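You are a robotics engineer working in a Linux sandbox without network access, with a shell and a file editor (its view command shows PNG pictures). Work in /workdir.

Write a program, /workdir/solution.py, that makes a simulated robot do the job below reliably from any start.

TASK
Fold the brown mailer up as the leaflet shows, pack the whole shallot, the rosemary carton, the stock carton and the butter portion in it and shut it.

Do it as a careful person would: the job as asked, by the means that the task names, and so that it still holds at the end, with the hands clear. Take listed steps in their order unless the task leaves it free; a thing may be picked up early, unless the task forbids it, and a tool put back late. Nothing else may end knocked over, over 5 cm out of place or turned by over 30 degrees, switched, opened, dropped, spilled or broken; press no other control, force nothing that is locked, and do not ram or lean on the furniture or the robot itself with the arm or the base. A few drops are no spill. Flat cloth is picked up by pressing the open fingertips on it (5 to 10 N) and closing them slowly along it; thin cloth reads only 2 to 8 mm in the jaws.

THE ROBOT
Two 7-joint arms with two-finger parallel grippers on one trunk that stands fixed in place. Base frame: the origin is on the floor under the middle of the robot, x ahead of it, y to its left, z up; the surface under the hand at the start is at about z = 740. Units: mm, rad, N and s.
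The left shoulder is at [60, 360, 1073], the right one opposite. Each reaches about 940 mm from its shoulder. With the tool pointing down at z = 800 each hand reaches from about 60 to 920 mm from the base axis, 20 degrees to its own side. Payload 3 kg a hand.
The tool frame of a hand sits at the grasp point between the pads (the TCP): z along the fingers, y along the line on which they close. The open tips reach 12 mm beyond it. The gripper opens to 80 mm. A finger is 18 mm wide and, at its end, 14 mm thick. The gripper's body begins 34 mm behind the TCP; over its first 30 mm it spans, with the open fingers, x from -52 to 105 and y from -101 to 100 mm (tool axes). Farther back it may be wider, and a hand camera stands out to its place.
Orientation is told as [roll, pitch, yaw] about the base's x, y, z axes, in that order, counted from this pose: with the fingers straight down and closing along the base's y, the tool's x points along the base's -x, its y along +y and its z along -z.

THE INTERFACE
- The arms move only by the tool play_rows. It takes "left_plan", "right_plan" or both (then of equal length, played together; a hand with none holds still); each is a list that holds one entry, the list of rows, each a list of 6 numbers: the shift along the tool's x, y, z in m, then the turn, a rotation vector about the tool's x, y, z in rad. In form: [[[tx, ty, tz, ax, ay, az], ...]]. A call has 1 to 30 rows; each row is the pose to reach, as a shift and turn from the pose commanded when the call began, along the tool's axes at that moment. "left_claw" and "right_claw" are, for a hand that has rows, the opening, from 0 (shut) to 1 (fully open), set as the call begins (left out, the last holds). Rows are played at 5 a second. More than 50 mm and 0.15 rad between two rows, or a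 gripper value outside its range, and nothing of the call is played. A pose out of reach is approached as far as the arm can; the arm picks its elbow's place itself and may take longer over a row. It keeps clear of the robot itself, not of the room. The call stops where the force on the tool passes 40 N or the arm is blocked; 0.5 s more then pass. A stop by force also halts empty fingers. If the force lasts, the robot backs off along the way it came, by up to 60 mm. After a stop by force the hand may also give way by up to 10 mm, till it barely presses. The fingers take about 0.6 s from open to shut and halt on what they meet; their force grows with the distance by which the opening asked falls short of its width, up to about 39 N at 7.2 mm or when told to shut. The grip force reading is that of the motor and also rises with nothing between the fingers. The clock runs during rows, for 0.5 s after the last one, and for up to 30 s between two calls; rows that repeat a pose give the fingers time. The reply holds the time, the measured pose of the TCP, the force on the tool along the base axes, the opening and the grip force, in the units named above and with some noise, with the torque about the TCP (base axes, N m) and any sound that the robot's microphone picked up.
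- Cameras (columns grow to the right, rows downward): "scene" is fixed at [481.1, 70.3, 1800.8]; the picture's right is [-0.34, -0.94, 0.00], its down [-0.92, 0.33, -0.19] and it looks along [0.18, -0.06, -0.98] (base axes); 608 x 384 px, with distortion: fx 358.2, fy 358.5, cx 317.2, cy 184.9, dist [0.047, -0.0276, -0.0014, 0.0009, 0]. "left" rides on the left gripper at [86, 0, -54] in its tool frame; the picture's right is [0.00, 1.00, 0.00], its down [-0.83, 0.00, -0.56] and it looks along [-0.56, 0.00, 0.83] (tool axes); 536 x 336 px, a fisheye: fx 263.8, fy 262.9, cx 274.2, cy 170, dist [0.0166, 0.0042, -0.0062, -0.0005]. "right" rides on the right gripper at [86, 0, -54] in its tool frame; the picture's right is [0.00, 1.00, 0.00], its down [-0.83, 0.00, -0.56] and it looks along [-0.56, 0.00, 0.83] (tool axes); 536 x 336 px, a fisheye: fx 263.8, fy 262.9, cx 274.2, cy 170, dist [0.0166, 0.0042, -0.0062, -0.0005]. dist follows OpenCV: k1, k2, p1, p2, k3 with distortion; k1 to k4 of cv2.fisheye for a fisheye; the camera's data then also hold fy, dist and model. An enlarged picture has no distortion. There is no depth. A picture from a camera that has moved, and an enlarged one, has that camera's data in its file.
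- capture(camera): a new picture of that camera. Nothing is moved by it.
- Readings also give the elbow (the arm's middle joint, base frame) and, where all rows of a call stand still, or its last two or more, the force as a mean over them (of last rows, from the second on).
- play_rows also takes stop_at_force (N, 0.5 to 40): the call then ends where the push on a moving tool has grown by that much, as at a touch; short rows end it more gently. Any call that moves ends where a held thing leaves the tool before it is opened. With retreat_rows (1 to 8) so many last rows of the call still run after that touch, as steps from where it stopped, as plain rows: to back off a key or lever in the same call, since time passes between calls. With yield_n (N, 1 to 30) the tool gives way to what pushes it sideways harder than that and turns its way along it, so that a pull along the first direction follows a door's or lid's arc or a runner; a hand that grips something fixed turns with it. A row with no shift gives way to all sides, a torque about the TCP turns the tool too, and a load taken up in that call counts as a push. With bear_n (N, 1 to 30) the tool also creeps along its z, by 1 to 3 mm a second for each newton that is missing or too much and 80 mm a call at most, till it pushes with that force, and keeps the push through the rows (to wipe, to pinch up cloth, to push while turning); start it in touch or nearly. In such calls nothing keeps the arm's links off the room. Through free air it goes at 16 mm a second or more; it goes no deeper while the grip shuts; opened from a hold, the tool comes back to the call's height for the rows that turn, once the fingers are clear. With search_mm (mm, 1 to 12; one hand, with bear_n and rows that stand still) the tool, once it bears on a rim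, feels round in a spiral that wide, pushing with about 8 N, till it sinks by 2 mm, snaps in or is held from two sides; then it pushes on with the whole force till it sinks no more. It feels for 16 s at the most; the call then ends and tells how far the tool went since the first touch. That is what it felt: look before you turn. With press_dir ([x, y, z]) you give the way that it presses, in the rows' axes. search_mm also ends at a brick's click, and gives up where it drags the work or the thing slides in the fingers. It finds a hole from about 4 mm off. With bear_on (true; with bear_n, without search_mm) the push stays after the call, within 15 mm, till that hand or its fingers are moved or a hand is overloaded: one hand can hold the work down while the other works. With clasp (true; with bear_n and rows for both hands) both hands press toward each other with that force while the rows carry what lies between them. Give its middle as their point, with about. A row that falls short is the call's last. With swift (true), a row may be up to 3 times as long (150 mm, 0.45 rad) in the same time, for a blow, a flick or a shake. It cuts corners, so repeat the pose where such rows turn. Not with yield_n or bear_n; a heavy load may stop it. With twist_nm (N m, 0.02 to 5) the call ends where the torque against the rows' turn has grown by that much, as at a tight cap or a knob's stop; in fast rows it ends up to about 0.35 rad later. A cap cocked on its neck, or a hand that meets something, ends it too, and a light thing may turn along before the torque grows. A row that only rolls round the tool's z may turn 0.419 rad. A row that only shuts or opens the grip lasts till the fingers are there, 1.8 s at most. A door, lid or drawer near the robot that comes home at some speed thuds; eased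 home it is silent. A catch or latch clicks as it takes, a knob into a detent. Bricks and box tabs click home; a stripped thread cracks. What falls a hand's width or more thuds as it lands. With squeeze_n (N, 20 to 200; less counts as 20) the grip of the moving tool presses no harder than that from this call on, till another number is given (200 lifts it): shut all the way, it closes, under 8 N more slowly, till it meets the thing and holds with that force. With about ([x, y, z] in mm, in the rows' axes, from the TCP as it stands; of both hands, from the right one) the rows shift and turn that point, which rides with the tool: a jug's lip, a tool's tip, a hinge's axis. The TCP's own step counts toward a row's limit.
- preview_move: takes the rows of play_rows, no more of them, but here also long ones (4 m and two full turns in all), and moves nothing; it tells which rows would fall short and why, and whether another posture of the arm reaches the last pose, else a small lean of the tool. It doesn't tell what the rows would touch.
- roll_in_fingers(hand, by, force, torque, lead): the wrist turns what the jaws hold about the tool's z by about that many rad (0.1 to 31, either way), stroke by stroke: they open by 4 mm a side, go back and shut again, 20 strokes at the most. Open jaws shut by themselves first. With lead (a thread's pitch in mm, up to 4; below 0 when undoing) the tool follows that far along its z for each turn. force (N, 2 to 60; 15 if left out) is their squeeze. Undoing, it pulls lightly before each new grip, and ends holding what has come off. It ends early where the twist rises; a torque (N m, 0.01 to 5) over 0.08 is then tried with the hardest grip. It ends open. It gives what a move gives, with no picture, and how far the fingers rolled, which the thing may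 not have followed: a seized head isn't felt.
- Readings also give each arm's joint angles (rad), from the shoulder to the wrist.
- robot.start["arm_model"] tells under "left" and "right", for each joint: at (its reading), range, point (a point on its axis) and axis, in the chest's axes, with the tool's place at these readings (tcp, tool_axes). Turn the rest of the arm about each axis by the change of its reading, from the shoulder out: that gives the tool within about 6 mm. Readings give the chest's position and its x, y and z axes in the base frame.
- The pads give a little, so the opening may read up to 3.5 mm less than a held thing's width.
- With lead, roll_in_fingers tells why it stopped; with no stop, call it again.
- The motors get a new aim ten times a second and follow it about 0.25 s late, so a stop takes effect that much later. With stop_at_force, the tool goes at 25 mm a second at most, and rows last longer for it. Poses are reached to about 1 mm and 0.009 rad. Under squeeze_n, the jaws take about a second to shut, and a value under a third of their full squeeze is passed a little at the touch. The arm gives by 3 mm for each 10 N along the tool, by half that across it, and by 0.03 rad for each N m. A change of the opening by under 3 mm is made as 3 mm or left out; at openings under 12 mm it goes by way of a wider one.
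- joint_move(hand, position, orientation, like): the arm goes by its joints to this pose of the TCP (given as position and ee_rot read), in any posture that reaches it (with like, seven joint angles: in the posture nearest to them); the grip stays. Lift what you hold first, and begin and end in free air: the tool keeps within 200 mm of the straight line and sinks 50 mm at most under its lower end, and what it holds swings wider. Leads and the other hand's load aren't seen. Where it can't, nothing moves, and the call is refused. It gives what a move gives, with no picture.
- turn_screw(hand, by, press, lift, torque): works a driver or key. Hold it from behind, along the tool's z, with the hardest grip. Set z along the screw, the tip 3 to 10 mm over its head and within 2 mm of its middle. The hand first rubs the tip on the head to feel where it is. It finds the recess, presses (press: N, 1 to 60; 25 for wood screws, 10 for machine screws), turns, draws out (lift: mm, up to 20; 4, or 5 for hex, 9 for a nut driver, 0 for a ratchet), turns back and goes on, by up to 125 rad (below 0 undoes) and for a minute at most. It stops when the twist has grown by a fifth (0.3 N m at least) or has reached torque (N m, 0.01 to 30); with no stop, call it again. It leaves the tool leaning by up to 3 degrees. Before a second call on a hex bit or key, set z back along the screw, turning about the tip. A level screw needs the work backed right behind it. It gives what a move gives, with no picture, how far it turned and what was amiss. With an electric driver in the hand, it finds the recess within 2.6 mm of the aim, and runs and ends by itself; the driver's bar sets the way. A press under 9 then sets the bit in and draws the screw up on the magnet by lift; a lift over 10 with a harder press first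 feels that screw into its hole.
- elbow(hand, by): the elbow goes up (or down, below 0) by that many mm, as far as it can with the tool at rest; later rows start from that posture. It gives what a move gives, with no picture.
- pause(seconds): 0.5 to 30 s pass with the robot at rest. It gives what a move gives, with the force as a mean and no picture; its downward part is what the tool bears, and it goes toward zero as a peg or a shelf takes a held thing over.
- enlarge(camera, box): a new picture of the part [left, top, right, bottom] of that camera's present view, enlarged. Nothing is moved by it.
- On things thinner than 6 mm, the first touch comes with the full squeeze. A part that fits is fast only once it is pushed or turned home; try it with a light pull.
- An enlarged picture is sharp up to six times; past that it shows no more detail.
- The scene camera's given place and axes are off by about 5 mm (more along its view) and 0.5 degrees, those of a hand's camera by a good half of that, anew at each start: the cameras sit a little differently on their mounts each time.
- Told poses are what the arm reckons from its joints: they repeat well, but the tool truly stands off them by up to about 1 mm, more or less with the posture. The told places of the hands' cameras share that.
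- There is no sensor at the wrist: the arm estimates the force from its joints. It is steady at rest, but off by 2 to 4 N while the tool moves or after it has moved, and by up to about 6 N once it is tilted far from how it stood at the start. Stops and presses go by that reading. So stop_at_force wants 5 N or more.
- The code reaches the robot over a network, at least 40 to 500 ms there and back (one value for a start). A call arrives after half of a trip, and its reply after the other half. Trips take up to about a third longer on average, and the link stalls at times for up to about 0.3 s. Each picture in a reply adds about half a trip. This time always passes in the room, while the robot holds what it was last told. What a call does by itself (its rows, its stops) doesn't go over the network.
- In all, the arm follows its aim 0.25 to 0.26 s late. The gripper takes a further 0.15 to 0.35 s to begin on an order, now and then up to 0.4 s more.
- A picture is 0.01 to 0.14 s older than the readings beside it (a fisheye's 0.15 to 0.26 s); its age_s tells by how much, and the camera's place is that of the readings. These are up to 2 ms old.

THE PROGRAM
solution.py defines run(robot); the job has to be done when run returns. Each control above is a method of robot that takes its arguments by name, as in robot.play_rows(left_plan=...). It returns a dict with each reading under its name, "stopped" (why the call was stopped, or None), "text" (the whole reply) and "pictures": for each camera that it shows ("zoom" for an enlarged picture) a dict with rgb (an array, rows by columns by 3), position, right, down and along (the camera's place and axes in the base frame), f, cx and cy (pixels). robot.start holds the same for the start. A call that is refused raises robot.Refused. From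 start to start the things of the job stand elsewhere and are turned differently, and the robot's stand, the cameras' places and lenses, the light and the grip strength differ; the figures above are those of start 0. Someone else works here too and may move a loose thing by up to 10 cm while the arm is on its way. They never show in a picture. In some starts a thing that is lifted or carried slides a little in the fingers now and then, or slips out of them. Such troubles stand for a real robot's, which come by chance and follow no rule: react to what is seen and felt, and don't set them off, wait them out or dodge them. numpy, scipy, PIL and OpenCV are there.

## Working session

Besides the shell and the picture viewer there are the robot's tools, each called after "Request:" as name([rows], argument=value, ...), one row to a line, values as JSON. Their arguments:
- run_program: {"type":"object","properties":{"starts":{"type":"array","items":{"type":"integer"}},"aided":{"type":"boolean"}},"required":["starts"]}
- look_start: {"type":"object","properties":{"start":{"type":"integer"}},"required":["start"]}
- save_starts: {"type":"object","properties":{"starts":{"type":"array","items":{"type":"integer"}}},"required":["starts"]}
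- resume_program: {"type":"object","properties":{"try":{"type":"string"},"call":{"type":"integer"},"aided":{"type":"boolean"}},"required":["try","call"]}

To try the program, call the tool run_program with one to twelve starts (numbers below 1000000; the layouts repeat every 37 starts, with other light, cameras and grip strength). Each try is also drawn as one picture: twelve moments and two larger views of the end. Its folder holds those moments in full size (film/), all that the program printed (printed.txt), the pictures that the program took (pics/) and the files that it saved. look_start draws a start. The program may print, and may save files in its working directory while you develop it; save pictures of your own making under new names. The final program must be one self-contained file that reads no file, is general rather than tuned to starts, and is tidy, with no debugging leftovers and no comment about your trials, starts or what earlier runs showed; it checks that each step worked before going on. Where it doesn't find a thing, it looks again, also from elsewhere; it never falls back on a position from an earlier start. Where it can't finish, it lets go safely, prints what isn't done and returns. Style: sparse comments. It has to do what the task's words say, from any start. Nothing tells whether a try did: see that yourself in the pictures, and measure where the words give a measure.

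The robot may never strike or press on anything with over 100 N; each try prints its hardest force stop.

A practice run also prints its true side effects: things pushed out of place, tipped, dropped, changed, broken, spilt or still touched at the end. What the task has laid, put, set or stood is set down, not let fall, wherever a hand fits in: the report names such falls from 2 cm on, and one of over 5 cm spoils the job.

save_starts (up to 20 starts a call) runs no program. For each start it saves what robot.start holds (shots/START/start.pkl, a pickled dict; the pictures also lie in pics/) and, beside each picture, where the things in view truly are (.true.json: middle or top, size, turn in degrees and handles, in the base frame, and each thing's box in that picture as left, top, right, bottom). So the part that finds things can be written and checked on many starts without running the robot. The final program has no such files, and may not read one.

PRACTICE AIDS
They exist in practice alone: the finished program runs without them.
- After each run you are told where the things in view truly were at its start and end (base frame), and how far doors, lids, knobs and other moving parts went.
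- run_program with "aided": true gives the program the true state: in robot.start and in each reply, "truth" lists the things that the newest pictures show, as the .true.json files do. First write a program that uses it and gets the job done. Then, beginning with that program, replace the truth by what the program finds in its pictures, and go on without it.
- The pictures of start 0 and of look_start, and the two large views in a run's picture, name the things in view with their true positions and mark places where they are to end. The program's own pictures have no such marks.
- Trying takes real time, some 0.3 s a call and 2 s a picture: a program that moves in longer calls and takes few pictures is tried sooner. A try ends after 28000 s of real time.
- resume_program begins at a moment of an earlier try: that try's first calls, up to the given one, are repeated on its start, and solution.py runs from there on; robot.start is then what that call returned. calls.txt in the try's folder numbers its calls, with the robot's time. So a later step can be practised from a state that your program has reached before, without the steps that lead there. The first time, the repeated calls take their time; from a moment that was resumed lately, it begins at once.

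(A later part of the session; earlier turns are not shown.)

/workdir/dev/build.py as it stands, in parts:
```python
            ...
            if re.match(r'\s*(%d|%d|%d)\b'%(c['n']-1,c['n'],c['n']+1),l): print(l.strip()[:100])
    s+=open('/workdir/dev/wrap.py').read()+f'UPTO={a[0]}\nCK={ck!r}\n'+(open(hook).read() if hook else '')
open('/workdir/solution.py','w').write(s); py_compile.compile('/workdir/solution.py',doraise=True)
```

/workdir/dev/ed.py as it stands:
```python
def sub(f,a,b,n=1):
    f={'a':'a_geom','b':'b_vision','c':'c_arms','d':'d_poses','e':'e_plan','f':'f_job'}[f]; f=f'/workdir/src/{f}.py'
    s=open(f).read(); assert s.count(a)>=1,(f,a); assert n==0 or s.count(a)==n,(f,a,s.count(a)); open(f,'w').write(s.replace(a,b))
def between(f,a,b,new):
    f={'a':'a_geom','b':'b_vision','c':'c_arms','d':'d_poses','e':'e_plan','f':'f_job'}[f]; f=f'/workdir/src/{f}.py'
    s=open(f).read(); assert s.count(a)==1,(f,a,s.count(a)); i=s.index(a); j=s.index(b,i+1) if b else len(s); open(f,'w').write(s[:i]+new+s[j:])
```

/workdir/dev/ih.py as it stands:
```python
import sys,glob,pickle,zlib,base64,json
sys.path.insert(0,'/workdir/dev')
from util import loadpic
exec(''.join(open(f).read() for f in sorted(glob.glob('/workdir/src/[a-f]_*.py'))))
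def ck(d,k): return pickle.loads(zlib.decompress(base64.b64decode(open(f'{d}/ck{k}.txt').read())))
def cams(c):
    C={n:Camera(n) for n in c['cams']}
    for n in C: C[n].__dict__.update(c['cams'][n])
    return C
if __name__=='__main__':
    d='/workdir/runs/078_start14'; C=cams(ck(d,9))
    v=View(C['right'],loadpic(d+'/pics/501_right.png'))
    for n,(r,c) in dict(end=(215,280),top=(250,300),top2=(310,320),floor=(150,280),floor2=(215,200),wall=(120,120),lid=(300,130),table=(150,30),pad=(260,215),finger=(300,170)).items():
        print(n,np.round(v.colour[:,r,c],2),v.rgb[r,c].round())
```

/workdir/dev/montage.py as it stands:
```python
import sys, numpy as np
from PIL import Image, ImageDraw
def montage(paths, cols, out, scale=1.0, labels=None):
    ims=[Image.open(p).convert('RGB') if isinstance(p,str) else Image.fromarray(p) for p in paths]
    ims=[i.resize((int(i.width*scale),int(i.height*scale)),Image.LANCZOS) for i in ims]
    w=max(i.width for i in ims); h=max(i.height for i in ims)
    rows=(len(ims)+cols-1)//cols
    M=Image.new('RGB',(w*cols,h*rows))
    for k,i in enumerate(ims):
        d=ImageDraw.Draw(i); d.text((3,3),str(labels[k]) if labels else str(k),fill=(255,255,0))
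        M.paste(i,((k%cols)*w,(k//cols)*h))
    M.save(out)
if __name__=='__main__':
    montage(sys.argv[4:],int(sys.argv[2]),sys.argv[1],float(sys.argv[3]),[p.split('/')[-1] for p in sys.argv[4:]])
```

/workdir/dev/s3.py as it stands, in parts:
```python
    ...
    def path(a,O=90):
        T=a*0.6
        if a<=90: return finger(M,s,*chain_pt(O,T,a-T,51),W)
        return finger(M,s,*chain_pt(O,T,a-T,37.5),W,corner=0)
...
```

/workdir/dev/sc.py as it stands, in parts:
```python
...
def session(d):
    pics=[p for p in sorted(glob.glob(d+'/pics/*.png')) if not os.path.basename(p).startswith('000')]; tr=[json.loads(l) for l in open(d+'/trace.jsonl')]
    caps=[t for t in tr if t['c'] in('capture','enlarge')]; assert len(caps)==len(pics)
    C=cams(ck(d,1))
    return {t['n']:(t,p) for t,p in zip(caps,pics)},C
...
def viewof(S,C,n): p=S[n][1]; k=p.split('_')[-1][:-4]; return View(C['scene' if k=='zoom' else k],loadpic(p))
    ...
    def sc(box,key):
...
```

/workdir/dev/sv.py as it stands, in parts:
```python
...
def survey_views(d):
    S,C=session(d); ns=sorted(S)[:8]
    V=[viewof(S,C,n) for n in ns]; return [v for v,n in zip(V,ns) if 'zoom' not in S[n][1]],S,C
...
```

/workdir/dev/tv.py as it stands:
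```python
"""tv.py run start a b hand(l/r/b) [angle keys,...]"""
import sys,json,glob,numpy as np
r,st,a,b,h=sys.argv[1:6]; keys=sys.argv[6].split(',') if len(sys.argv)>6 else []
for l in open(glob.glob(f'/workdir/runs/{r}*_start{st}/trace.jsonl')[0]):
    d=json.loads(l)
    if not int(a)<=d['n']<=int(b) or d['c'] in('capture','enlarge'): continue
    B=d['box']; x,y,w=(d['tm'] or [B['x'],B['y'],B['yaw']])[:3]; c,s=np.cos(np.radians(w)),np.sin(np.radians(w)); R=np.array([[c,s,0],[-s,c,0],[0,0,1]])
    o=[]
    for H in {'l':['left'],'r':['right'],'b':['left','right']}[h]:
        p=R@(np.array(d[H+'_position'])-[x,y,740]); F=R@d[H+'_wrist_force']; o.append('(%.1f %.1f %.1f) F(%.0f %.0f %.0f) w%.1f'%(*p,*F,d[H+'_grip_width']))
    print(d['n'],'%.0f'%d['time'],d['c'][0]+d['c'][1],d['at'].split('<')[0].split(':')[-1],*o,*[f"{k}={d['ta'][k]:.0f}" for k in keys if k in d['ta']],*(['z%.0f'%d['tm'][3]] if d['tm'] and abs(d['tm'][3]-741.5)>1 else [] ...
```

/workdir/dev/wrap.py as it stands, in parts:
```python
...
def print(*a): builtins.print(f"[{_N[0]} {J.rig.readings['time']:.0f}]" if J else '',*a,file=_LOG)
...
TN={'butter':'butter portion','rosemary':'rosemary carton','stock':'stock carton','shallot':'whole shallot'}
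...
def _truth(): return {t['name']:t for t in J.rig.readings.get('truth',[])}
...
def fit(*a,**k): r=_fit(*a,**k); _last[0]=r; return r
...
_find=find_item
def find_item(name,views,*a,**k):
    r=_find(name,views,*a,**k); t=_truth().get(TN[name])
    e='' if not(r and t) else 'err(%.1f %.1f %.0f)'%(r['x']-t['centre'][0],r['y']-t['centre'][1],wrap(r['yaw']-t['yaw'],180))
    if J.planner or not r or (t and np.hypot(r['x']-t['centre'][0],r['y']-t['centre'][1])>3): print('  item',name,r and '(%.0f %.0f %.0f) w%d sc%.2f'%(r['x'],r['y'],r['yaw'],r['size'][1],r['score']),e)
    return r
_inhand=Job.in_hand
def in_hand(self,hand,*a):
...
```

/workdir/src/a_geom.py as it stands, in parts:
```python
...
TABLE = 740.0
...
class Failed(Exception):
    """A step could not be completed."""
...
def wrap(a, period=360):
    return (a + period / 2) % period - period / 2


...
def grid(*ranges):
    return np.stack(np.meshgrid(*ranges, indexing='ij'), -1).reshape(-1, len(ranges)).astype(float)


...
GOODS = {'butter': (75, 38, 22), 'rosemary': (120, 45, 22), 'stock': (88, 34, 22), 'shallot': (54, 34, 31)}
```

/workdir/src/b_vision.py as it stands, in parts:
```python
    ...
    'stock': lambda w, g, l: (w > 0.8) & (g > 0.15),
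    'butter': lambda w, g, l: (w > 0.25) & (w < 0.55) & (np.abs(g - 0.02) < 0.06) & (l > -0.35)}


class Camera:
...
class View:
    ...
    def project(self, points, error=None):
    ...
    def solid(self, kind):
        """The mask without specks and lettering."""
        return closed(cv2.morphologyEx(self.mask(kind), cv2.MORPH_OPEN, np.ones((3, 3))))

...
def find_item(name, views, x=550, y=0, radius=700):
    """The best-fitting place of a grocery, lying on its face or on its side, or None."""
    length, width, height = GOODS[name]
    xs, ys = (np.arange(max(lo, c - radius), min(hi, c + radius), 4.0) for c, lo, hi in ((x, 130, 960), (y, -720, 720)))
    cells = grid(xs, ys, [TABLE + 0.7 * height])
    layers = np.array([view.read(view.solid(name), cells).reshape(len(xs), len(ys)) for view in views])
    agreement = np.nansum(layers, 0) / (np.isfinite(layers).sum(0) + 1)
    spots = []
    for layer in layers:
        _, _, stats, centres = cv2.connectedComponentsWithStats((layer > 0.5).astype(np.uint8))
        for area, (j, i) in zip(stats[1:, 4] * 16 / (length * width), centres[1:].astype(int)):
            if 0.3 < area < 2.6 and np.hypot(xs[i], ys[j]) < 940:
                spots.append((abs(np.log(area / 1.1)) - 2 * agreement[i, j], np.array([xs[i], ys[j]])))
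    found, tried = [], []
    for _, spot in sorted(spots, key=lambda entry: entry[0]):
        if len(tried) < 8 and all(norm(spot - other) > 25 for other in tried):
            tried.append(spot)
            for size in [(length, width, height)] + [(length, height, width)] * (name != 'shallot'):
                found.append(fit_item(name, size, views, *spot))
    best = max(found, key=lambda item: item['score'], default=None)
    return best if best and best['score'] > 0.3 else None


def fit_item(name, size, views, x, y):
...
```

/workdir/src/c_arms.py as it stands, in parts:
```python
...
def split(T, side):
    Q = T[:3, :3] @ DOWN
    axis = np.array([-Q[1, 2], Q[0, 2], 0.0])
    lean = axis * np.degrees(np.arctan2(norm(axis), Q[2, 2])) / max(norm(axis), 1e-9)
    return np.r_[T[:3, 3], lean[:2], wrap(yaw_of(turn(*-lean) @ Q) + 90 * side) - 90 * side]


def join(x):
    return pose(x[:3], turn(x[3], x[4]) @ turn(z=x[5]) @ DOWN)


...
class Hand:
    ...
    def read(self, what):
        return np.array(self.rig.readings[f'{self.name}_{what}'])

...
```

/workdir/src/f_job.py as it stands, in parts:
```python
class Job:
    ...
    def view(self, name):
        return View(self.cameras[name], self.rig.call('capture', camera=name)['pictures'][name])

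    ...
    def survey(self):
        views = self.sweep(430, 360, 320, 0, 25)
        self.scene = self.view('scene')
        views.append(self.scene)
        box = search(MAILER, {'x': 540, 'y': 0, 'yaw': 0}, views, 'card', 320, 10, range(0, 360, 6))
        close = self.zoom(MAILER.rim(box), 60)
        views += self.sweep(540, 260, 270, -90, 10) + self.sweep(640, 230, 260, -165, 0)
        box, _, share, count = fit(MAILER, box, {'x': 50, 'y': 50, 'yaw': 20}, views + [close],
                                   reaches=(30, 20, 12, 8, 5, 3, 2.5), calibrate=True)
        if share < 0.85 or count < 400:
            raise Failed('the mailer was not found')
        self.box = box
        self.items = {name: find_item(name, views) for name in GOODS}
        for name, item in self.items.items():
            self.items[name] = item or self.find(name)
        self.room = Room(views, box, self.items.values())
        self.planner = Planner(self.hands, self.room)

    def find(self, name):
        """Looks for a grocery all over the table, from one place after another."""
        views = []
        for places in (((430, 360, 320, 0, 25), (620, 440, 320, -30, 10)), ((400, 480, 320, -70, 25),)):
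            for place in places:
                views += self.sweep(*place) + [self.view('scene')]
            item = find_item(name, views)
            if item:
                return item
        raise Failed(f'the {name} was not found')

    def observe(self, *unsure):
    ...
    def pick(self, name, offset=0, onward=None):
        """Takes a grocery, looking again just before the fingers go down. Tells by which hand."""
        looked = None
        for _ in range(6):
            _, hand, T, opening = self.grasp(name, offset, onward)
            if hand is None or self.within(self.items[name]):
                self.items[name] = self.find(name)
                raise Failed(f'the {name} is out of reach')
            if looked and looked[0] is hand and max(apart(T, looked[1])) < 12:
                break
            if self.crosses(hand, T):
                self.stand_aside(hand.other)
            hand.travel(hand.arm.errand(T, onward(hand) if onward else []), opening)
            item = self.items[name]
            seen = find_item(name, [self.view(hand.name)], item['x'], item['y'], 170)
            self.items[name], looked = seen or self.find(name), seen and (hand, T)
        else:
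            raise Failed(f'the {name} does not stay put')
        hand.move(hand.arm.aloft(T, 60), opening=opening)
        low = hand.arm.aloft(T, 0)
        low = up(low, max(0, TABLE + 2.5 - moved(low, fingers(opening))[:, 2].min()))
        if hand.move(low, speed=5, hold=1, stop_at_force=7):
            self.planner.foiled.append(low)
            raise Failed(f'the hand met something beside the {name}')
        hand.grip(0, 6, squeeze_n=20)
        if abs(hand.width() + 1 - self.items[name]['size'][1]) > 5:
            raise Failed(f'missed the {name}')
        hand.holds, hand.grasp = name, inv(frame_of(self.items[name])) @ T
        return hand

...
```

```bash
cd /workdir; cat dev/sv.py; ls runs/090_start48/pics | head -24; python3 dev/tv.py 090 39 83 90 b front; python3 dev/tv.py 090 39 516 524 b lid,flap;  python3 dev/tv.py 090 37 525 533 b lid,flap
```

```text
exec(open('/workdir/dev/sc.py').read().rsplit("if __name__",1)[0])
from montage import montage
def survey_views(d):
    S,C=session(d); ns=sorted(S)[:8]
    V=[viewof(S,C,n) for n in ns]; return [v for v,n in zip(V,ns) if 'zoom' not in S[n][1]],S,C
if __name__=='__main__':
    V,S,C=survey_views('/workdir/runs/087_start22')
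    for x,y in ((421,-283),(830,634)):
        for size in ((75,38,22),(75,22,38)):
            r=fit_item('butter',size,V,x,y); print(size,{k:np.round(v,2) for k,v in r.items()})
            print('   ',[round(float(np.nanmean(v.read(v.mask('butter'),[[r['x']+a,r['y']+b,762] for a in (-5,0,5) for b in(-5,0,5)]))),1) for v in V])
    ims=[]
    for v in V:
        im=v.picture['rgb'].copy(); im[v.solid('butter')>0]=(255,0,255)
        for p in v.project(np.array([[421,-283,762],[830,634,762.]])): cv2.circle(im,tuple(p.astype(int)),14,(255,0,0),1)
        ims.append(im)
    montage(ims,3,'/workdir/view/a.png',0.8,[str(i) for i in range(len(ims))])
000_left.json
000_left.png
000_right.json
000_right.png
000_scene.json
000_scene.png
002_left.json
002_left.png
003_right.json
003_right.png
004_scene.json
004_scene.png
005_zoom.json
005_zoom.png
007_left.json
007_left.png
008_right.json
008_right.png
011_left.json
011_left.png
012_right.json
012_right.png
015_left.json
015_left.png
83 169 pl 1544 (-39.9 -154.5 19.8) F(0 -0 1) w0.0 (-39.1 11.5 17.7) F(2 1 18) w79.8 front=0  
84 171 pl 1545 (-39.7 -154.9 14.6) F(1 2 0) w0.0 (-39.1 11.5 17.7) F(1 1 18) w79.8 front=0  
85 172 pl 1547 (-39.7 -152.5 13.4) F(-0 -0 -1) w0.0 (-39.1 11.5 17.7) F(1 1 18) w79.8 front=0  
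86 173 pl 1548 (-39.7 -152.0 12.5) F(0 0 1) w4.0 (-38.8 11.4 18.0) F(-3 1 2) w80.0 front=0  STOP
87 175 pl 1548 (-39.2 -148.6 12.4) F(1 1 -1) w0.0 (-38.9 11.4 17.7) F(-1 2 16) w80.0 front=0  
88 176 pl 1548 (-39.3 -146.1 12.5) F(2 -4 -0) w0.0 (-38.9 11.4 17.7) F(-1 2 15) w80.0 front=0  
89 181 pl 1551 (-39.3 -132.6 51.6) F(-0 -7 -3) w0.0 (-39.0 10.5 17.9) F(-0 6 14) w79.8 front=36  
90 183 pl 1552 (-39.5 -168.2 56.9) F(1 3 0) w0.0 (-39.0 10.5 17.9) F(-0 5 14) w79.8 front=13  
516 1008 pl 1919 (-115.5 -1.7 76.5) F(-1 4 18) w80.0 (-1.0 70.4 217.6) F(-2 2 1) w43.6 lid=1 flap=56  
517 1012 pl 1920 (-115.6 -1.7 76.5) F(-1 4 18) w80.0 (-2.0 61.9 187.8) F(-1 1 6) w44.1 lid=1 flap=104  
518 1019 pl 1921 (-115.6 -1.6 76.5) F(-3 4 18) w80.0 (-1.6 -48.3 98.7) F(-2 -3 1) w44.2 lid=68 flap=108  
519 1022 pl 1922 (-115.6 -1.7 76.9) F(-2 4 2) w80.0 (-1.2 -49.2 96.6) F(1 -0 -0) w43.6 lid=74 flap=100  STOP
520 1023 pl 1922 (-115.7 -1.7 76.9) F(-2 3 2) w80.0 (-1.0 -49.5 94.8) F(1 0 3) w43.8 lid=76 flap=100  
521 1024 pl 1925 (-115.7 -1.6 76.9) F(-2 3 2) w80.0 (-1.1 -49.3 88.9) F(0 0 2) w43.6 lid=82 flap=96  
522 1027 pl 1926 (-115.8 -1.6 76.9) F(-2 3 2) w80.0 (-1.3 -50.0 76.6) F(0 -0 2) w43.6 lid=90 flap=90  
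523 1029 pl 1927 (-115.8 -1.5 76.9) F(-2 3 2) w80.0 (-1.2 -49.9 209.5) F(-1 -1 -1) w43.6 lid=90 flap=90  
524 1031 pl 1928 (-242.1 -2.0 140.1) F(-1 5 -1) w80.0 (-1.2 -49.7 209.2) F(-0 1 1) w43.6 lid=90 flap=90  
525 1034 pl 1919 (0.2 73.6 217.8) F(-1 0 0) w43.3 (114.3 -0.1 76.5) F(-3 -2 19) w79.9 lid=1 flap=54  
526 1039 pl 1920 (0.1 64.3 188.6) F(-2 1 7) w44.2 (114.2 -0.1 76.4) F(-1 -1 20) w79.9 lid=2 flap=104  
527 1045 pl 1921 (-0.0 -46.1 98.4) F(1 -2 2) w44.2 (114.4 0.0 76.4) F(-1 -1 19) w79.6 lid=68 flap=113  
528 1048 pl 1922 (-0.6 -47.4 96.3) F(1 0 -0) w43.3 (114.3 -0.1 76.9) F(-3 -1 6) w79.9 lid=74 flap=101  STOP
529 1049 pl 1922 (0.5 -47.6 94.8) F(-0 -0 3) w43.6 (114.5 -0.1 76.9) F(-3 -1 6) w79.9 lid=75 flap=100  
530 1050 pl 1925 (0.5 -47.6 88.6) F(0 2 1) w43.3 (114.5 0.0 76.9) F(-2 -1 6) w79.9 lid=82 flap=96  
531 1053 pl 1926 (0.4 -47.2 76.7) F(-2 1 4) w43.3 (114.5 0.0 76.9) F(-2 -0 6) w79.9 lid=90 flap=90  
532 1056 pl 1927 (0.0 -48.0 208.9) F(-0 0 1) w43.3 (114.6 -0.1 76.8) F(-1 1 5) w79.9 lid=90 flap=90  
533 1058 pl 1928 (-0.1 -47.9 208.8) F(0 1 0) w43.3 (240.3 -0.5 140.2) F(-2 1 2) w79.9 lid=90 flap=90  
```

```bash
cd /workdir/dev; cat > /tmp/s48.py <<'EOF'
__name__='x'
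exec(open('/workdir/dev/sv.py').read().rsplit("if __name__",1)[0])
V,S,C=survey_views('/workdir/runs/090_start48')
for x,y in ((369,-269),(880,71)):
    for size in ((75,38,22),(75,22,38)):
        r=fit_item('butter',size,V,x,y); print(size,{k:np.round(v,2) for k,v in r.items() if k!='name'})
print(find_item('butter',V))
ims=[]
for v in V:
    im=v.picture['rgb'].copy(); im[v.solid('butter')>0]=(255,0,255)
    for p in v.project(np.array([[369,-269,762],[880,71,762.]])): cv2.circle(im,tuple(p.astype(int)),14,(255,0,0),1)
    ims.append(im)
montage(ims,3,'/workdir/view/a.png',0.8,[str(i) for i in range(len(ims))])
EOF
python3 /tmp/s48.py 2>&1 | tail -8 || true; cd /workdir/dev; PYTHONPATH=/workdir/dev python3 /tmp/s48.py 2>&1 | tail -8
```

```text
(75, 38, 22) {'size': array([75, 38, 22]), 'x': np.float64(368.12), 'y': np.float64(-269.01), 'yaw': np.float64(54.59), 'score': np.float32(1.87)}
(75, 22, 38) {'size': array([75, 22, 38]), 'x': np.float64(374.57), 'y': np.float64(-274.39), 'yaw': np.float64(54.07), 'score': np.float32(0.73)}
(75, 38, 22) {'size': array([75, 38, 22]), 'x': np.float64(889.68), 'y': np.float64(73.75), 'yaw': np.float64(96.5), 'score': np.float32(0.34)}
(75, 22, 38) {'size': array([75, 22, 38]), 'x': np.float64(881.22), 'y': np.float64(72.46), 'yaw': np.float64(93.72), 'score': np.float32(0.5)}
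{'name': 'butter', 'size': (75, 22, 38), 'x': np.float64(880.3660670212071), 'y': np.float64(71.08626741225741), 'yaw': np.float64(90.94608596888138), 'score': np.float32(0.44473636)}
    exec(open('/workdir/dev/sv.py').read().rsplit("if __name__",1)[0])
    ~~~~^^^^^^^^^^^^^^^^^^^^^^^^^^^^^^^^^^^^^^^^^^^^^^^^^^^^^^^^^^^^^^
  File "<string>", line 1, in <module>
  File "<string>", line 1, in <module>
  File "<string>", line 3, in <module>
  File "/workdir/dev/util.py", line 1, in <module>
    import numpy as np, cv2, json, pickle, glob
ModuleNotFoundError: No module named 'cv2'
```

View /workdir/view/a.png

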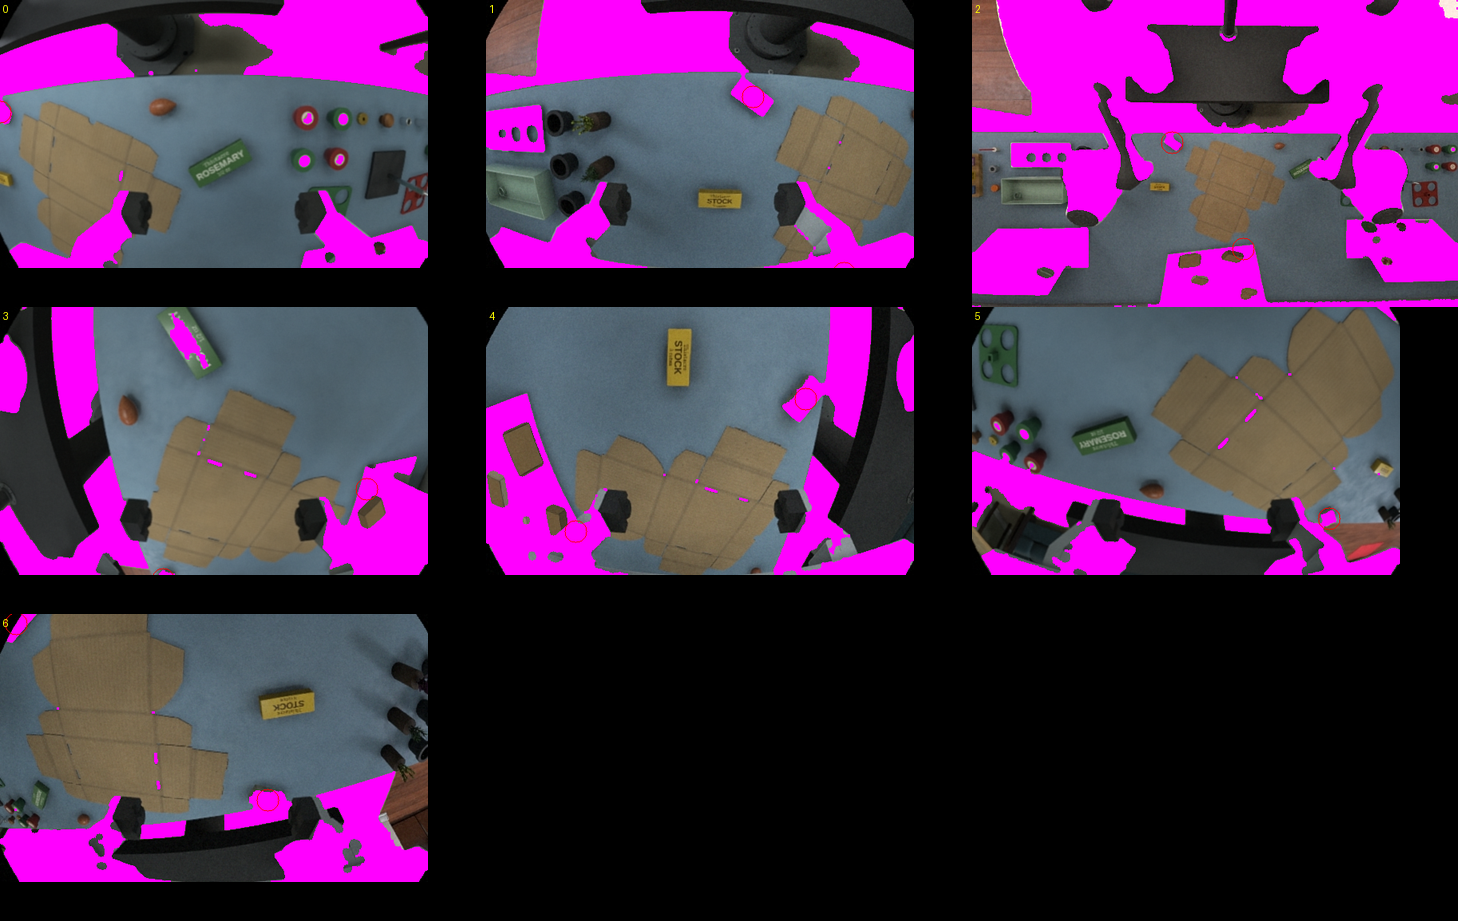

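```bash
cd /workdir/dev; cat it.py; cat sc.py; cat vt.py
```

```text
exec(open('/workdir/dev/sv.py').read().rsplit("if __name__",1)[0])
import warnings; warnings.simplefilter('ignore')
TN={'butter':'butter portion','rosemary':'rosemary carton','stock':'stock carton','shallot':'whole shallot'}
_fi=fit_item; F=[]
def fit_item(*a,**k): r=_fi(*a,**k); F.append(r); return r
for d in sys.argv[1:]:
    try: V,S,C=survey_views(d); c=ck(d,1)
    except Exception as e: continue
    T={}
    for f in glob.glob('/workdir/shots/%d/pics/*.true.json'%(int(d.split('start')[1])%37)):
        j=json.load(open(f))
        for t in (j if isinstance(j,list) else j.get('things',[])): T[t['name']]=t
    o=[]
    for n in GOODS:
        F.clear(); r=find_item(n,V); t=T.get(TN[n])
        rival=max([f['score'] for f in F if r and np.hypot(f['x']-r['x'],f['y']-r['y'])>30],default=0)
        twin=max([f['score'] for f in F if r and np.hypot(f['x']-r['x'],f['y']-r['y'])<=30 and f['size']!=r['size']],default=0)
        o.append(f"{n[:2]} "+('NONE' if not r else f"{r['score']:.1f}/{twin:.1f}/{rival:.1f} e"+('?' if not t else '%.0f'%np.hypot(r['x']-t['centre'][0],r['y']-t['centre'][1]))+('' if r['size']==GOODS[n] else ' SIDE')))
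    print(d.split('/')[-1],' | '.join(o),flush=True)
exec(open('/workdir/dev/ih.py').read().split("if __name__")[0])
import os
def session(d):
    pics=[p for p in sorted(glob.glob(d+'/pics/*.png')) if not os.path.basename(p).startswith('000')]; tr=[json.loads(l) for l in open(d+'/trace.jsonl')]
    caps=[t for t in tr if t['c'] in('capture','enlarge')]; assert len(caps)==len(pics)
    C=cams(ck(d,1))
    return {t['n']:(t,p) for t,p in zip(caps,pics)},C
def boxof(t): return {(eval(k) if k[0]=='(' else k):v for k,v in t['box'].items()}
def viewof(S,C,n): p=S[n][1]; k=p.split('_')[-1][:-4]; return View(C['scene' if k=='zoom' else k],loadpic(p))
if __name__=='__main__':
    S,C=session('/workdir/runs/084_start17'); V=[viewof(S,C,n) for n in (115,116)]; box=boxof(S[115][0]); print(box,S[115][0]['tm'])
    def sc(box,key):
        out=[]
        for a in range(0,121,6):
            rim=MAILER.rim({**box,key:a}); s=0
            for view in V:
                mm = norm(rim.mean((0, 1)) - view.told[:3, 3]) / view.picture['f']; cover = silhouette(MAILER, view, view.project(rim)) > 0
                s+=(view.mask('card')[cover].sum() - view.mask('table')[cover].sum()) * mm ** 2
            out.append(s)
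        return (np.array(out)-max(out)).round().astype(int).tolist()
    print(sc(box,'front'))
    b=fit(MAILER,box,{'x':15,'y':15,'yaw':6},V)[0]; print(b); print(sc(b,'front'))
    from montage import montage
    ims=[]
    for v in V:
        im=v.picture['rgb'].copy()
        for p in v.project(MAILER.rim(b)[1]): cv2.circle(im,tuple(p.astype(int)),0,(255,0,0),-1)
        ims.append(im[::-1,::-1])
    montage(ims,2,'/workdir/view/a.png',1.3,['l','r'])
import sys,time; sys.path.insert(0,'/workdir/dev')
from util import loadpic, truth, glob, json
from montage import montage
for f in sorted(glob.glob('/workdir/src/[a-f]_*.py')): exec(compile(open(f).read(),f,'exec'))
np.set_printoptions(precision=2,suppress=True,linewidth=200)
def tframe(t):
    m=t['brown mailer']; c=np.array(m['centre'],float); a=m['yaw']
    loc={'left outer wall':(-108.2,0),'right outer wall':(108.2,0),'front wall':(0,-69),'back wall':(0,69)}
    for k,l in (('left inner wall',(-178,0)),('right inner wall',(178,0)),('lid',(0,132.2)),('tuck flap',(0,266.6))):
        if 'brown mailer '+k in t and abs(t['brown mailer '+k]['pivot'][2]-741.6)<1.5: loc[k]=l
    A=[(0,0)];B=[c[:2]]
    for k,l in loc.items():
        if 'brown mailer '+k in t: A.append(l); B.append(t['brown mailer '+k]['pivot'][:2])
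    A=np.array(A,float);B=np.array(B,float)
    if len(A)>2:
        a0=A-A.mean(0); b0=B-B.mean(0); a=np.degrees(np.arctan2((a0[:,0]*b0[:,1]-a0[:,1]*b0[:,0]).sum(),(a0*b0).sum()))
        c[:2]=B.mean(0)-turn(z=a)[:2,:2]@A.mean(0)
    return on_table(c[0],c[1],a)
def err(st,M): d=inv(M)@frame_of(st); return np.array([d[0,3],d[1,3],yaw_of(d)])
def load(d,cams=None):
    cams=cams or {n:Camera(n) for n in ('scene','left','right')}; V=[]
    for p in sorted(glob.glob(d+'/pics/*.png')):
        n=p.split('_')[-1][:-4]; c=loadpic(p)
        if '/000' in p: continue
        v=View(cams['scene' if n=='zoom' else n],c); v.path=p; V.append(v)
    return cams,V
def draw(v,shape,st,kind='card',reach=3,sc=2):
    im=cv2.resize(v.picture['rgb'],None,fx=sc,fy=sc,interpolation=cv2.INTER_CUBIC); im=np.clip(im*min(2.0,230/np.percentile(im,98)),0,255).astype(np.uint8)
    uv=v.project(shape.rim(st))
    for sp in shape.spans: cv2.polylines(im,[np.round(np.clip((uv[1,sp]+.5)*sc-.5,-5000,5000)*8).astype(np.int32)],True,(255,255,0),1,cv2.LINE_AA,3)
    for p in find_edges(shape,st,v,kind,reach)[3]: cv2.circle(im,tuple(np.round(((p+.5)*sc-.5)*8).astype(int).tolist()),12,(255,0,0),-1,cv2.LINE_AA,3)
    return im
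```

```bash
cd /workdir; cat > /tmp/e3.py <<'EOF'
import sys; sys.path.insert(0,'/workdir/dev')
from ed import *
sub('b',"""    for layer in layers:
        _, _, stats""","""    for layer in [*layers, agreement - 0.1]:
        _, _, stats""")
between('b',"    found, tried = [], []\n","def fit_item(","""    best, tried = {'score': 0}, []
    for _, spot in sorted(spots, key=lambda entry: entry[0]):
        if len(tried) < (8 if best['score'] > 0.9 else 24) and all(norm(spot - other) > 25 for other in tried):
            tried.append(spot)
            for size in [(length, width, height)] + [(length, height, width)] * (name != 'shallot'):
                best = max(best, fit_item(name, size, views, *spot), key=lambda item: item['score'])
    return best if best['score'] > 0.3 else None


""")
EOF
python3 /tmp/e3.py; cd dev; ls -d ../runs/08[4-9]_start* ../runs/090_start* | wc -l; L=$(ls -d /workdir/runs/08[4-9]_start* /workdir/runs/090_start*); (python3 it.py $(echo "$L" | awk 'NR%2==0') > /tmp/it0.txt & python3 it.py $(echo "$L" | awk 'NR%2==1') > /tmp/it1.txt; wait); cat /tmp/it0.txt /tmp/it1.txt | sort
```

```text
37
084_start15 bu 2.4/1.0/0.6 e2 | ro 3.2/0.9/0.5 e1 | st 1.9/1.3/0.0 e2 | sh 3.0/0.0/0.7 e5
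084_start16 bu 2.8/0.9/0.5 e2 | ro 2.9/0.5/0.6 e3 | st 2.6/1.5/0.0 e2 | sh 2.5/0.0/0.5 e4
084_start17 bu 1.6/0.8/0.8 e1 | ro 3.0/1.1/0.4 e1 | st 2.1/1.8/0.0 e0 | sh 3.0/0.0/1.0 e3
084_start18 bu 1.8/0.2/0.7 e2 | ro 3.3/0.6/0.5 e1 | st 1.6/1.2/0.0 e2 | sh 2.9/0.0/1.0 e5
084_start23 bu 1.8/0.7/0.1 e3 | ro 3.0/0.4/0.8 e2 | st 2.3/1.2/0.0 e2 | sh 2.6/0.0/0.8 e4
084_start4 bu 1.3/0.3/0.7 e1 | ro 3.2/0.8/0.7 e1 | st 2.4/1.4/0.0 e1 | sh 2.7/0.0/1.1 e3
086_start15 bu 2.4/0.9/0.5 e2 | ro 3.2/0.8/0.4 e1 | st 1.8/1.3/0.0 e2 | sh 3.0/0.0/0.7 e5
086_start25 bu 2.4/2.1/0.4 e1 | ro 2.9/0.8/0.3 e1 | st 2.3/1.9/0.0 e1 | sh 3.3/0.0/0.7 e5
086_start27 bu 2.4/1.2/0.5 e1 | ro 2.9/1.1/0.5 e1 | st 2.8/1.3/0.0 e0 | sh 3.5/0.0/0.6 e3
086_start28 bu 1.3/0.4/0.8 e1 | ro 3.1/1.0/0.6 e2 | st 2.4/1.3/0.0 e1 | sh 3.3/0.0/0.9 e2
086_start29 bu 2.9/1.7/0.9 e1 | ro 2.7/0.8/0.4 e2 | st 2.8/1.2/0.0 e3 | sh 2.6/0.0/0.6 e4
086_start4 bu 1.3/0.4/0.7 e1 | ro 3.2/0.8/0.7 e1 | st 2.4/1.3/0.0 e1 | sh 2.8/0.0/1.0 e3
087_start19 bu 2.9/1.3/0.5 e0 | ro 2.2/0.0/0.4 e1 | st 2.4/1.0/0.0 e1 | sh 2.6/0.0/1.0 e4
087_start21 bu 2.3/1.1/0.8 e0 | ro 2.9/1.1/0.5 e1 | st 2.5/1.3/0.0 e1 | sh 2.6/0.0/0.9 e5
087_start22 bu 1.7/0.9/0.4 e2 | ro 3.1/0.8/0.5 e2 | st 3.0/1.5/0.0 e1 | sh 2.4/0.0/0.7 e4
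087_start24 bu 3.0/1.9/0.3 e1 | ro 2.5/1.1/0.8 e2 | st 2.0/1.4/0.0 e1 | sh 3.0/0.0/0.8 e3
088_start1 bu 3.2/1.2/0.4 e1 | ro 2.5/1.0/0.4 e2 | st 2.1/0.9/0.0 e1 | sh 2.8/0.0/0.9 e1
088_start26 bu 1.7/0.6/0.6 e1 | ro 3.0/1.0/0.6 e2 | st 2.1/1.4/0.0 e1 | sh 3.4/0.0/1.0 e2
088_start3 bu 2.6/1.3/0.4 e1 | ro 3.1/0.9/0.5 e2 | st 2.7/1.5/0.0 e1 | sh 2.8/0.0/1.0 e7
088_start33 bu 2.9/1.0/0.4 e1 | ro 3.1/1.0/0.5 e1 | st 1.7/1.2/0.0 e1 | sh 3.0/0.0/1.0 e6
088_start34 bu 3.1/1.2/0.5 e1 | ro 2.8/0.8/0.5 e2 | st 1.9/1.2/0.0 e1 | sh 3.0/0.0/0.8 e5
088_start36 bu 2.6/1.0/0.4 e1 | ro 2.9/0.9/0.6 e1 | st 2.5/1.7/0.0 e2 | sh 2.9/0.0/0.9 e3
089_start3 bu 2.6/1.4/0.4 e1 | ro 3.1/1.0/0.5 e2 | st 2.8/1.4/0.0 e0 | sh 2.8/0.0/1.0 e7
089_start41 bu 1.5/0.2/0.8 e1 | ro 3.1/0.8/0.5 e1 | st 1.7/1.0/0.0 e1 | sh 2.8/0.0/0.8 e4
089_start56 bu 3.0/1.4/0.8 e2 | ro 2.4/0.8/0.5 e2 | st 2.4/0.8/0.0 e2 | sh 2.9/0.0/0.7 e5
089_start59 bu 2.2/1.0/0.4 e1 | ro 2.7/0.4/0.4 e1 | st 3.0/1.5/0.0 e0 | sh 2.3/0.0/0.7 e4
089_start67 bu 2.8/0.9/0.4 e1 | ro 2.6/0.9/0.6 e1 | st 1.9/1.0/0.0 e2 | sh 2.8/0.0/0.7 e4
089_start68 bu 2.9/1.5/0.9 e0 | ro 2.7/0.2/0.5 e2 | st 2.4/1.6/0.1 e1 | sh 2.7/0.0/0.7 e3
090_start37 bu 2.8/0.7/0.3 e1 | ro 3.3/1.1/0.5 e2 | st 1.9/1.5/0.0 e0 | sh 3.0/0.0/0.9 e6
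090_start39 bu 2.2/0.7/0.5 e1 | ro 3.0/0.7/0.4 e3 | st 2.8/1.5/0.0 e2 | sh 3.0/0.0/0.7 e5
090_start42 bu 1.4/0.5/0.4 e1 | ro 3.1/0.7/0.5 e1 | st 2.0/1.0/0.0 e0 | sh 3.1/0.0/0.9 e3
090_start43 bu 2.7/1.5/0.5 e1 | ro 2.5/1.2/0.8 e2 | st 2.1/0.9/0.0 e1 | sh 3.0/0.0/0.7 e3
090_start44 bu 2.7/1.2/0.4 e0 | ro 2.3/1.3/0.5 e2 | st 1.9/1.4/0.1 e0 | sh 2.7/0.0/1.1 e2
090_start45 bu 1.5/0.7/0.6 e2 | ro 3.4/0.8/0.4 e1 | st 1.2/0.8/0.0 e2 | sh 3.0/0.0/0.9 e4
090_start46 bu 1.7/0.8/0.6 e1 | ro 2.5/1.0/0.4 e3 | st 1.9/0.9/0.0 e1 | sh 2.5/0.0/0.6 e5
090_start48 bu 0.4/0.3/0.4 e614 SIDE | ro 2.8/0.7/0.3 e1 | st 2.5/1.9/0.0 e1 | sh 3.0/0.0/0.7 e4
```

```bash
cd /workdir/dev; cat > s48.py <<'EOF'
exec(open('/workdir/dev/sv.py').read().rsplit("if __name__",1)[0])
V,S,C=survey_views('/workdir/runs/090_start48')
xs,ys=np.arange(130,960,4.0),np.arange(-720,720,4.0)
cells = grid(xs, ys, [TABLE + 0.7 * 22])
layers = np.array([view.read(view.solid('butter'), cells).reshape(len(xs), len(ys)) for view in V])
ag=np.nansum(layers, 0) / (np.isfinite(layers).sum(0) + 1)
ims=[np.dstack([np.nan_to_num(l,nan=0.3)*255]*3).astype(np.uint8)[::-1,::-1].copy() for l in [*layers,ag]]
montage(ims,4,'/workdir/view/a.png',1,[str(i) for i in range(len(ims))])
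EOF
python3 s48.py
```

```text
(no output)
```

View /workdir/view/a.png

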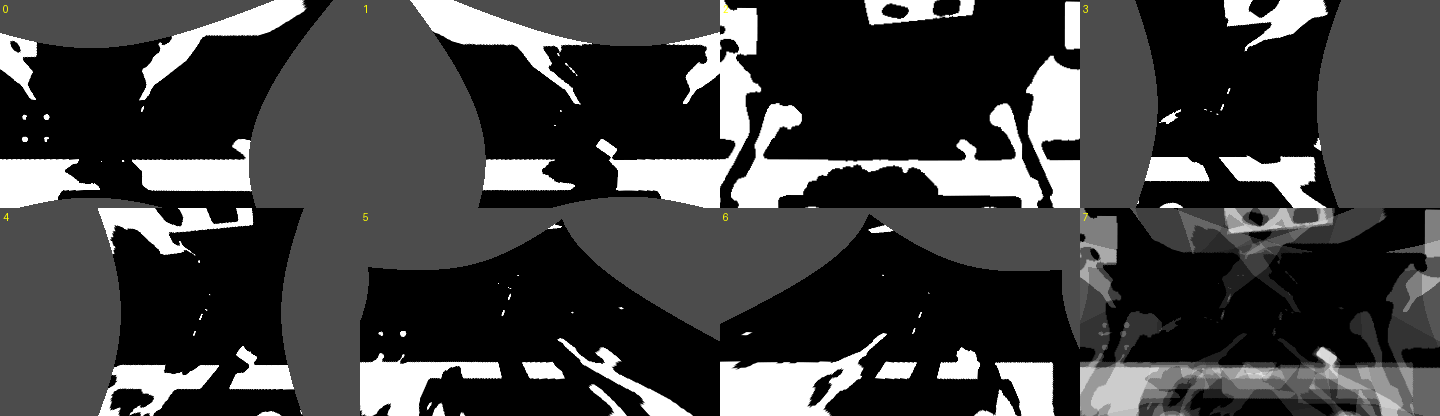

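```bash
cd /workdir; cat > /tmp/e4.py <<'EOF'
import sys; sys.path.insert(0,'/workdir/dev')
from ed import *
sub('b',"""    for layer in [*layers, agreement - 0.1]:
        _, _, stats, centres = cv2.connectedComponentsWithStats((layer > 0.5).astype(np.uint8))
""","""    blobs = list((layers > 0.5).astype(np.uint8))
    disc = cv2.getStructuringElement(cv2.MORPH_ELLIPSE, (7, 7))
    for layer in blobs + [cv2.morphologyEx(layer, cv2.MORPH_OPEN, disc) for layer in blobs]:
        _, _, stats, centres = cv2.connectedComponentsWithStats(layer)
""")
sub('b',"best['score'] > 0.9 else 24","best['score'] > 1.1 else 24")
EOF
python3 /tmp/e4.py; cd dev;  L=$(ls -d /workdir/runs/08[4-9]_start* /workdir/runs/090_start*); time (python3 it.py $(echo "$L" | awk 'NR%2==0') > /tmp/it0.txt & python3 it.py $(echo "$L" | awk 'NR%2==1') > /tmp/it1.txt; wait); cat /tmp/it0.txt /tmp/it1.txt | sort | grep -E "e[0-9][0-9]|NONE|SIDE|start48| [01]\.[0-3]/"; cat /tmp/it0.txt /tmp/it1.txt | wc -l; grep -h "  item" ../runs/08[6-9]*/log.txt ../runs/090*/log.txt | grep -oE "item [a-z]+ .* sc[0-9.]+" | awk '{print $2, substr($NF,3,3)}' | sort | uniq -c | awk '{printf "%s:%s(%s) ",$2,$3,$1}'
```

```text
084_start4 bu 1.3/0.3/0.9 e1 | ro 3.2/0.8/0.6 e1 | st 2.4/1.4/0.0 e1 | sh 2.7/0.0/1.0 e3
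086_start28 bu 1.3/0.4/0.8 e1 | ro 3.1/1.0/0.6 e2 | st 2.4/1.3/0.0 e1 | sh 3.3/0.0/0.9 e2
086_start4 bu 1.3/0.5/1.0 e1 | ro 3.2/0.8/0.7 e1 | st 2.4/1.3/0.0 e1 | sh 2.8/0.0/1.0 e3
090_start45 bu 1.5/0.7/0.7 e2 | ro 3.4/0.8/0.4 e1 | st 1.2/0.8/0.0 e2 | sh 3.0/0.0/0.9 e4
090_start48 bu 1.9/0.7/0.4 e1 | ro 2.8/0.7/0.3 e1 | st 2.5/1.9/0.0 e1 | sh 3.0/0.0/0.7 e4
36
butter:0.4(1) butter:0.8(1) butter:1.0(18) butter:1.3(38) butter:2.6(1) rosemary:1.0(10) rosemary:1.2(1) rosemary:1.3(36) rosemary:2.5(1) shallot:0.5(1) shallot:0.9(1) shallot:1.0(19) shallot:1.1(1) shallot:1.2(19) shallot:1.3(23) shallot:2.3(1) shallot:2.4(1) shallot:2.7(4) shallot:2.8(1) shallot:2.9(6) shallot:3.0(2) shallot:3.1(1) stock:0.7(1) stock:1.0(14) stock:1.2(5) stock:1.3(27) 
real	1m43.838s
user	3m21.858s
sys	0m0.512s
```

```bash
cd /workdir/dev; cat > rv.py <<'EOF'
exec(open('/workdir/dev/sv.py').read().rsplit("if __name__",1)[0])
import warnings,re; warnings.simplefilter('ignore')
_fi=fit_item; F=[]
def fit_item(*a,**k): r=_fi(*a,**k); F.append(r); return r
for d in sys.argv[1:]:
    try: S,C=session(d)
    except Exception as e: continue
    o=[]
    for l in open(d+'/log.txt'):
        m=re.match(r'\[(\d+) \d+\]   item (\w+) \((-?\d+) (-?\d+) (-?\d+)\) w(\d+) sc([\d.]+)',l)
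        if not m or int(m[1])<12 or int(m[1]) not in S or 'pick' not in S[int(m[1])][0]['at'].split('<')[0]: continue
        F.clear(); r=find_item(m[2],[viewof(S,C,int(m[1]))],int(m[3]),int(m[4]),200)
        rv=max([f for f in F if r and np.hypot(f['x']-r['x'],f['y']-r['y'])>30],key=lambda f:f['score'],default=None)
        if not r or r['score']<0.9 or rv and rv['score']>0.25: o.append(f"{m[1]} {m[2][:2]} "+('NONE' if not r else f"{r['score']:.2f}@{r['x']:.0f},{r['y']:.0f}")+(f" rival {rv['score']:.2f}@{rv['x']:.0f},{rv['y']:.0f}" if rv else ''))
    if o: print(d.split('/')[-1],' | '.join(o),flush=True)
EOF
L=$(ls -d /workdir/runs/08[6-9]_start* /workdir/runs/090_start*); time (python3 rv.py $(echo "$L" | awk 'NR%2==0') > /tmp/it0.txt & python3 rv.py $(echo "$L" | awk 'NR%2==1') > /tmp/it1.txt; wait); cat /tmp/it0.txt /tmp/it1.txt | sort
```

```text
086_start27 26 st 0.78@474,-311
086_start28 13 ro 1.35@555,319 rival 0.29@605,531
086_start29 35 ro 1.35@675,370 rival 0.35@453,556
087_start19 24 bu 1.35@375,-219 rival 0.30@261,-376
087_start24 411 sh 0.41@546,326
088_start36 337 bu 1.35@418,-374 rival 0.62@568,-250 | 358 ro 1.35@453,377 rival 0.32@500,579
089_start3 415 sh 1.33@454,384 rival 0.39@413,577
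089_start56 26 bu 1.35@376,-219 rival 0.43@261,-398 | 369 ro 1.35@469,471 rival 0.40@552,679
089_start59 27 sh 0.87@819,346
089_start68 13 bu 1.35@461,-317 rival 0.33@255,-477 | 390 ro 1.35@513,377 rival 0.28@555,579
090_start37 360 ro 1.35@596,378 rival 0.30@609,582 | 381 ro 1.35@562,449 rival 0.31@445,552
090_start39 373 bu 1.35@417,-423 rival 0.53@262,-589 | 398 ro 1.35@621,378 rival 0.42@550,569
090_start43 34 bu 1.35@570,-365 rival 0.37@363,-440
090_start44 13 bu 1.35@455,-345 rival 0.54@255,-476 | 384 bu 0.88@576,-435 rival 0.08@755,-257 | 409 ro 1.35@453,410 rival 0.49@428,567
090_start45 35 bu 1.35@349,-474 rival 0.32@259,-572
090_start46 353 ro 1.35@500,440 rival 0.30@550,624
090_start48 56 bu 1.35@368,-269 rival 0.27@301,-328 | 365 bu 1.35@441,-413 rival 0.35@310,-575
real	0m14.781s
user	0m27.825s
sys	0m0.893s
```

```bash
cd /workdir; cat > /tmp/e5.py <<'EOF'
import sys; sys.path.insert(0,'/workdir/dev')
from ed import *
sub('b','''    """The best-fitting place of a grocery, lying on its face or on its side, or None."""''','''    """The best-fitting place of a grocery, lying on its face or on its side, with the score of that fit."""''')
sub('b',"best, tried = {'score': 0}, []","best, tried = {'x': x, 'y': y, 'score': 0}, []")
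sub('b',"best['score'] > 1.1 else 24","best['score'] > SURE else 24")
sub('b',"    return best if best['score'] > 0.3 else None\n","    return best\n")
sub('b',"""(np.abs(g - 0.02) < 0.06) & (l > -0.35)}
""","""(np.abs(g - 0.02) < 0.06) & (l > -0.35)}
POSSIBLE, LIKELY, SURE = 0.3, 0.7, 1.1
""")
sub('f',"""        self.items = {name: find_item(name, views) for name in GOODS}
        for name, item in self.items.items():
            self.items[name] = item or self.find(name)
""","""        for name in GOODS:
            item = find_item(name, views)
            self.items[name] = item if item['score'] > SURE else self.find(name)
""")
sub('f',"""            if item:
                return item
        raise Failed(f'the {name} was not found')
""","""            if item['score'] > SURE:
                break
        if item['score'] < POSSIBLE:
            raise Failed(f'the {name} was not found')
        return item
""")
sub('f',"""            self.items[name], looked = seen or self.find(name), seen and (hand, T)
""","""            expected = item['score'] > SURE and np.hypot(seen['x'] - item['x'], seen['y'] - item['y']) < 20
            looked = seen['score'] > (POSSIBLE if expected else LIKELY) and (hand, T)
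            self.items[name] = seen if looked else self.find(name)
""")
s=open('/workdir/dev/wrap.py').read()
s=s.replace("    r=_find(name,views,*a,**k); t=_truth().get(TN[name])\n","    r0=_find(name,views,*a,**k); t=_truth().get(TN[name]); r=r0 if r0['score'] else None\n")
s=s.replace("r['size'][1],r['score']),e)\n    return r\n","r['size'][1],r['score']),e)\n    return r0\n")
open('/workdir/dev/wrap.py','w').write(s)
EOF
python3 /tmp/e5.py; sed -n 60,114p dev/mock.py | cut -c1-260
```

```text
    def joint_move(s,hand,position,orientation,like):
        q0=s.q[hand]; q1=np.degrees(like); s.free=True
        for t in np.linspace(0,1,9)[1:]: s.q[hand]=q0+(q1-q0)*t; s.T[hand]=s.arm[hand].forward(s.q[hand])[0]; s.audit([hand])
        s.T[hand]=pose(position,Rotation.from_euler('xyz',orientation).as_matrix()@DOWN); s.t+=2.5+np.abs(q1-q0).max()/60; s.swings+=1; return s.reply()
    swings=0
    def pause(s,seconds): s.t+=seconds; return s.reply()
def frames():
    f=sys._getframe()
    while f: yield f; f=f.f_back
Hand.feel=lambda s,T,d,depth: 0
def room_of(i):
    p=f'/tmp/room{i}.pkl'
    T=truth(i); box=placed_at({},tframe(T)); items={n:dict(x=T[k]['centre'][0],y=T[k]['centre'][1],yaw=T[k]['yaw'],size=GOODS[n]) for n,k in N.items() if k in T}
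    c=sorted(glob.glob(f'/workdir/runs/08[1-9]_start{i}/ck1.txt')+glob.glob(f'/workdir/runs/09*_start{i}/ck1.txt'))
    if c:
        import zlib,base64; c=pickle.loads(zlib.decompress(base64.b64decode(open(c[-1]).read()))); r=Room.__new__(Room); r.__dict__.update(c['room']); return c['job']['box'],c['job']['items'],r
    d=sorted(glob.glob(f'/workdir/runs/07[23]_start{i}'))
    if d: V=load(d[-1])[1]; V=V[:3]+V[4:8]
    else: V=[View(Camera(n),loadpic(f'/workdir/shots/{i}/pics/000_{n}.png')) for n in ('scene','left','right')]
    return box,items,Room(V,box,items.values())
class Mock(Job):
    def view(s,n): s.rig.robot.t+=0.4; s.pics+=1
    pics=0
    def survey(s):
        s.sweep(430,360,320,0,25); s.sweep(540,260,270,-90,10); s.sweep(640,230,260,-165,0)
        s.box,s.items,s.room=room_of(s.i); s.planner=Planner(s.hands,s.room)
        for n in s.items: s.items[n]['name']=n
        T=truth(s.i)
        for n,k in N.items():
            if k in T and abs(s.items[n]['y']-T[k]['centre'][1])>50: s.items[n].update(x=T[k]['centre'][0],y=T[k]['centre'][1],yaw=T[k]['yaw'],size=GOODS[n])
    def observe(s,*u): s.view(0); s.view(0); return 0
    def pick(s,name,offset=0,*a):
        global find_item
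        find_item=lambda n,*a: s.items[n]; s.rig.robot.thing=s.items[name]['size'][1]; s.off=offset
        try: return Job.pick(s,name,offset,*a)
        finally: s.rig.robot.thing=3
    def in_hand(s,h): return s.off
    def look_inside(s,h): h.travel(s.M @ [tip(0, 10, 290, 270), tip(0, -20, 25, 270)], 80, (0, 20)); return {n:np.zeros((5,2)) for n in s.begun}
    def park(s,n,needed): a=s.items[n]; t=time.process_time(); Job.park(s,n,needed); b=s.items[n]; print('   park',n,'cpu%.1f'%(time.process_time()-t),[round(a[k]) for k in ('x','y','yaw')],[round(b[k]) for k in ('x','y','yaw')])
    def shove(s,p,d): print('   shove',d,list(p.values())); Job.shove(s,p,d)
    def lift_edge(s,h,u,f): print('   front',h.name,u,f); Job.lift_edge(s,h,u,f)
    def drag(s,h,sd,pl): print('   drag',h.name,sd,round(yaw_of(pl[0])),np.round(pl[-1][:2,3])); Job.drag(s,h,sd,pl)
def mock(i,upto=99,verbose=False):
    F=Fake(i); F.verbose=verbose; j=Mock(F); j.i=i; F.job=j; print('start',i)
    for k,(name,step) in enumerate(j.steps()):
        if k>upto: break
        F.reset(); t0=time.time()
        try: step()
        except Failed as e: print('   FAILED',name,e); break
        lim=dict(slack=10,clash=0,arm=0,hand=40,box=8,tipbox=25,lowy=0)
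        bad={k:v for k,v in F.worst.items() if v[0]<lim[k]}
        if bad or verbose: print('  ',name,f't={F.t:.0f} n={F.n} sw={F.swings} pics={j.pics}',bad)
    return j
if __name__=='__main__':
    for i in eval(sys.argv[1]): mock(i,int(sys.argv[2]),len(sys.argv)>3)
```

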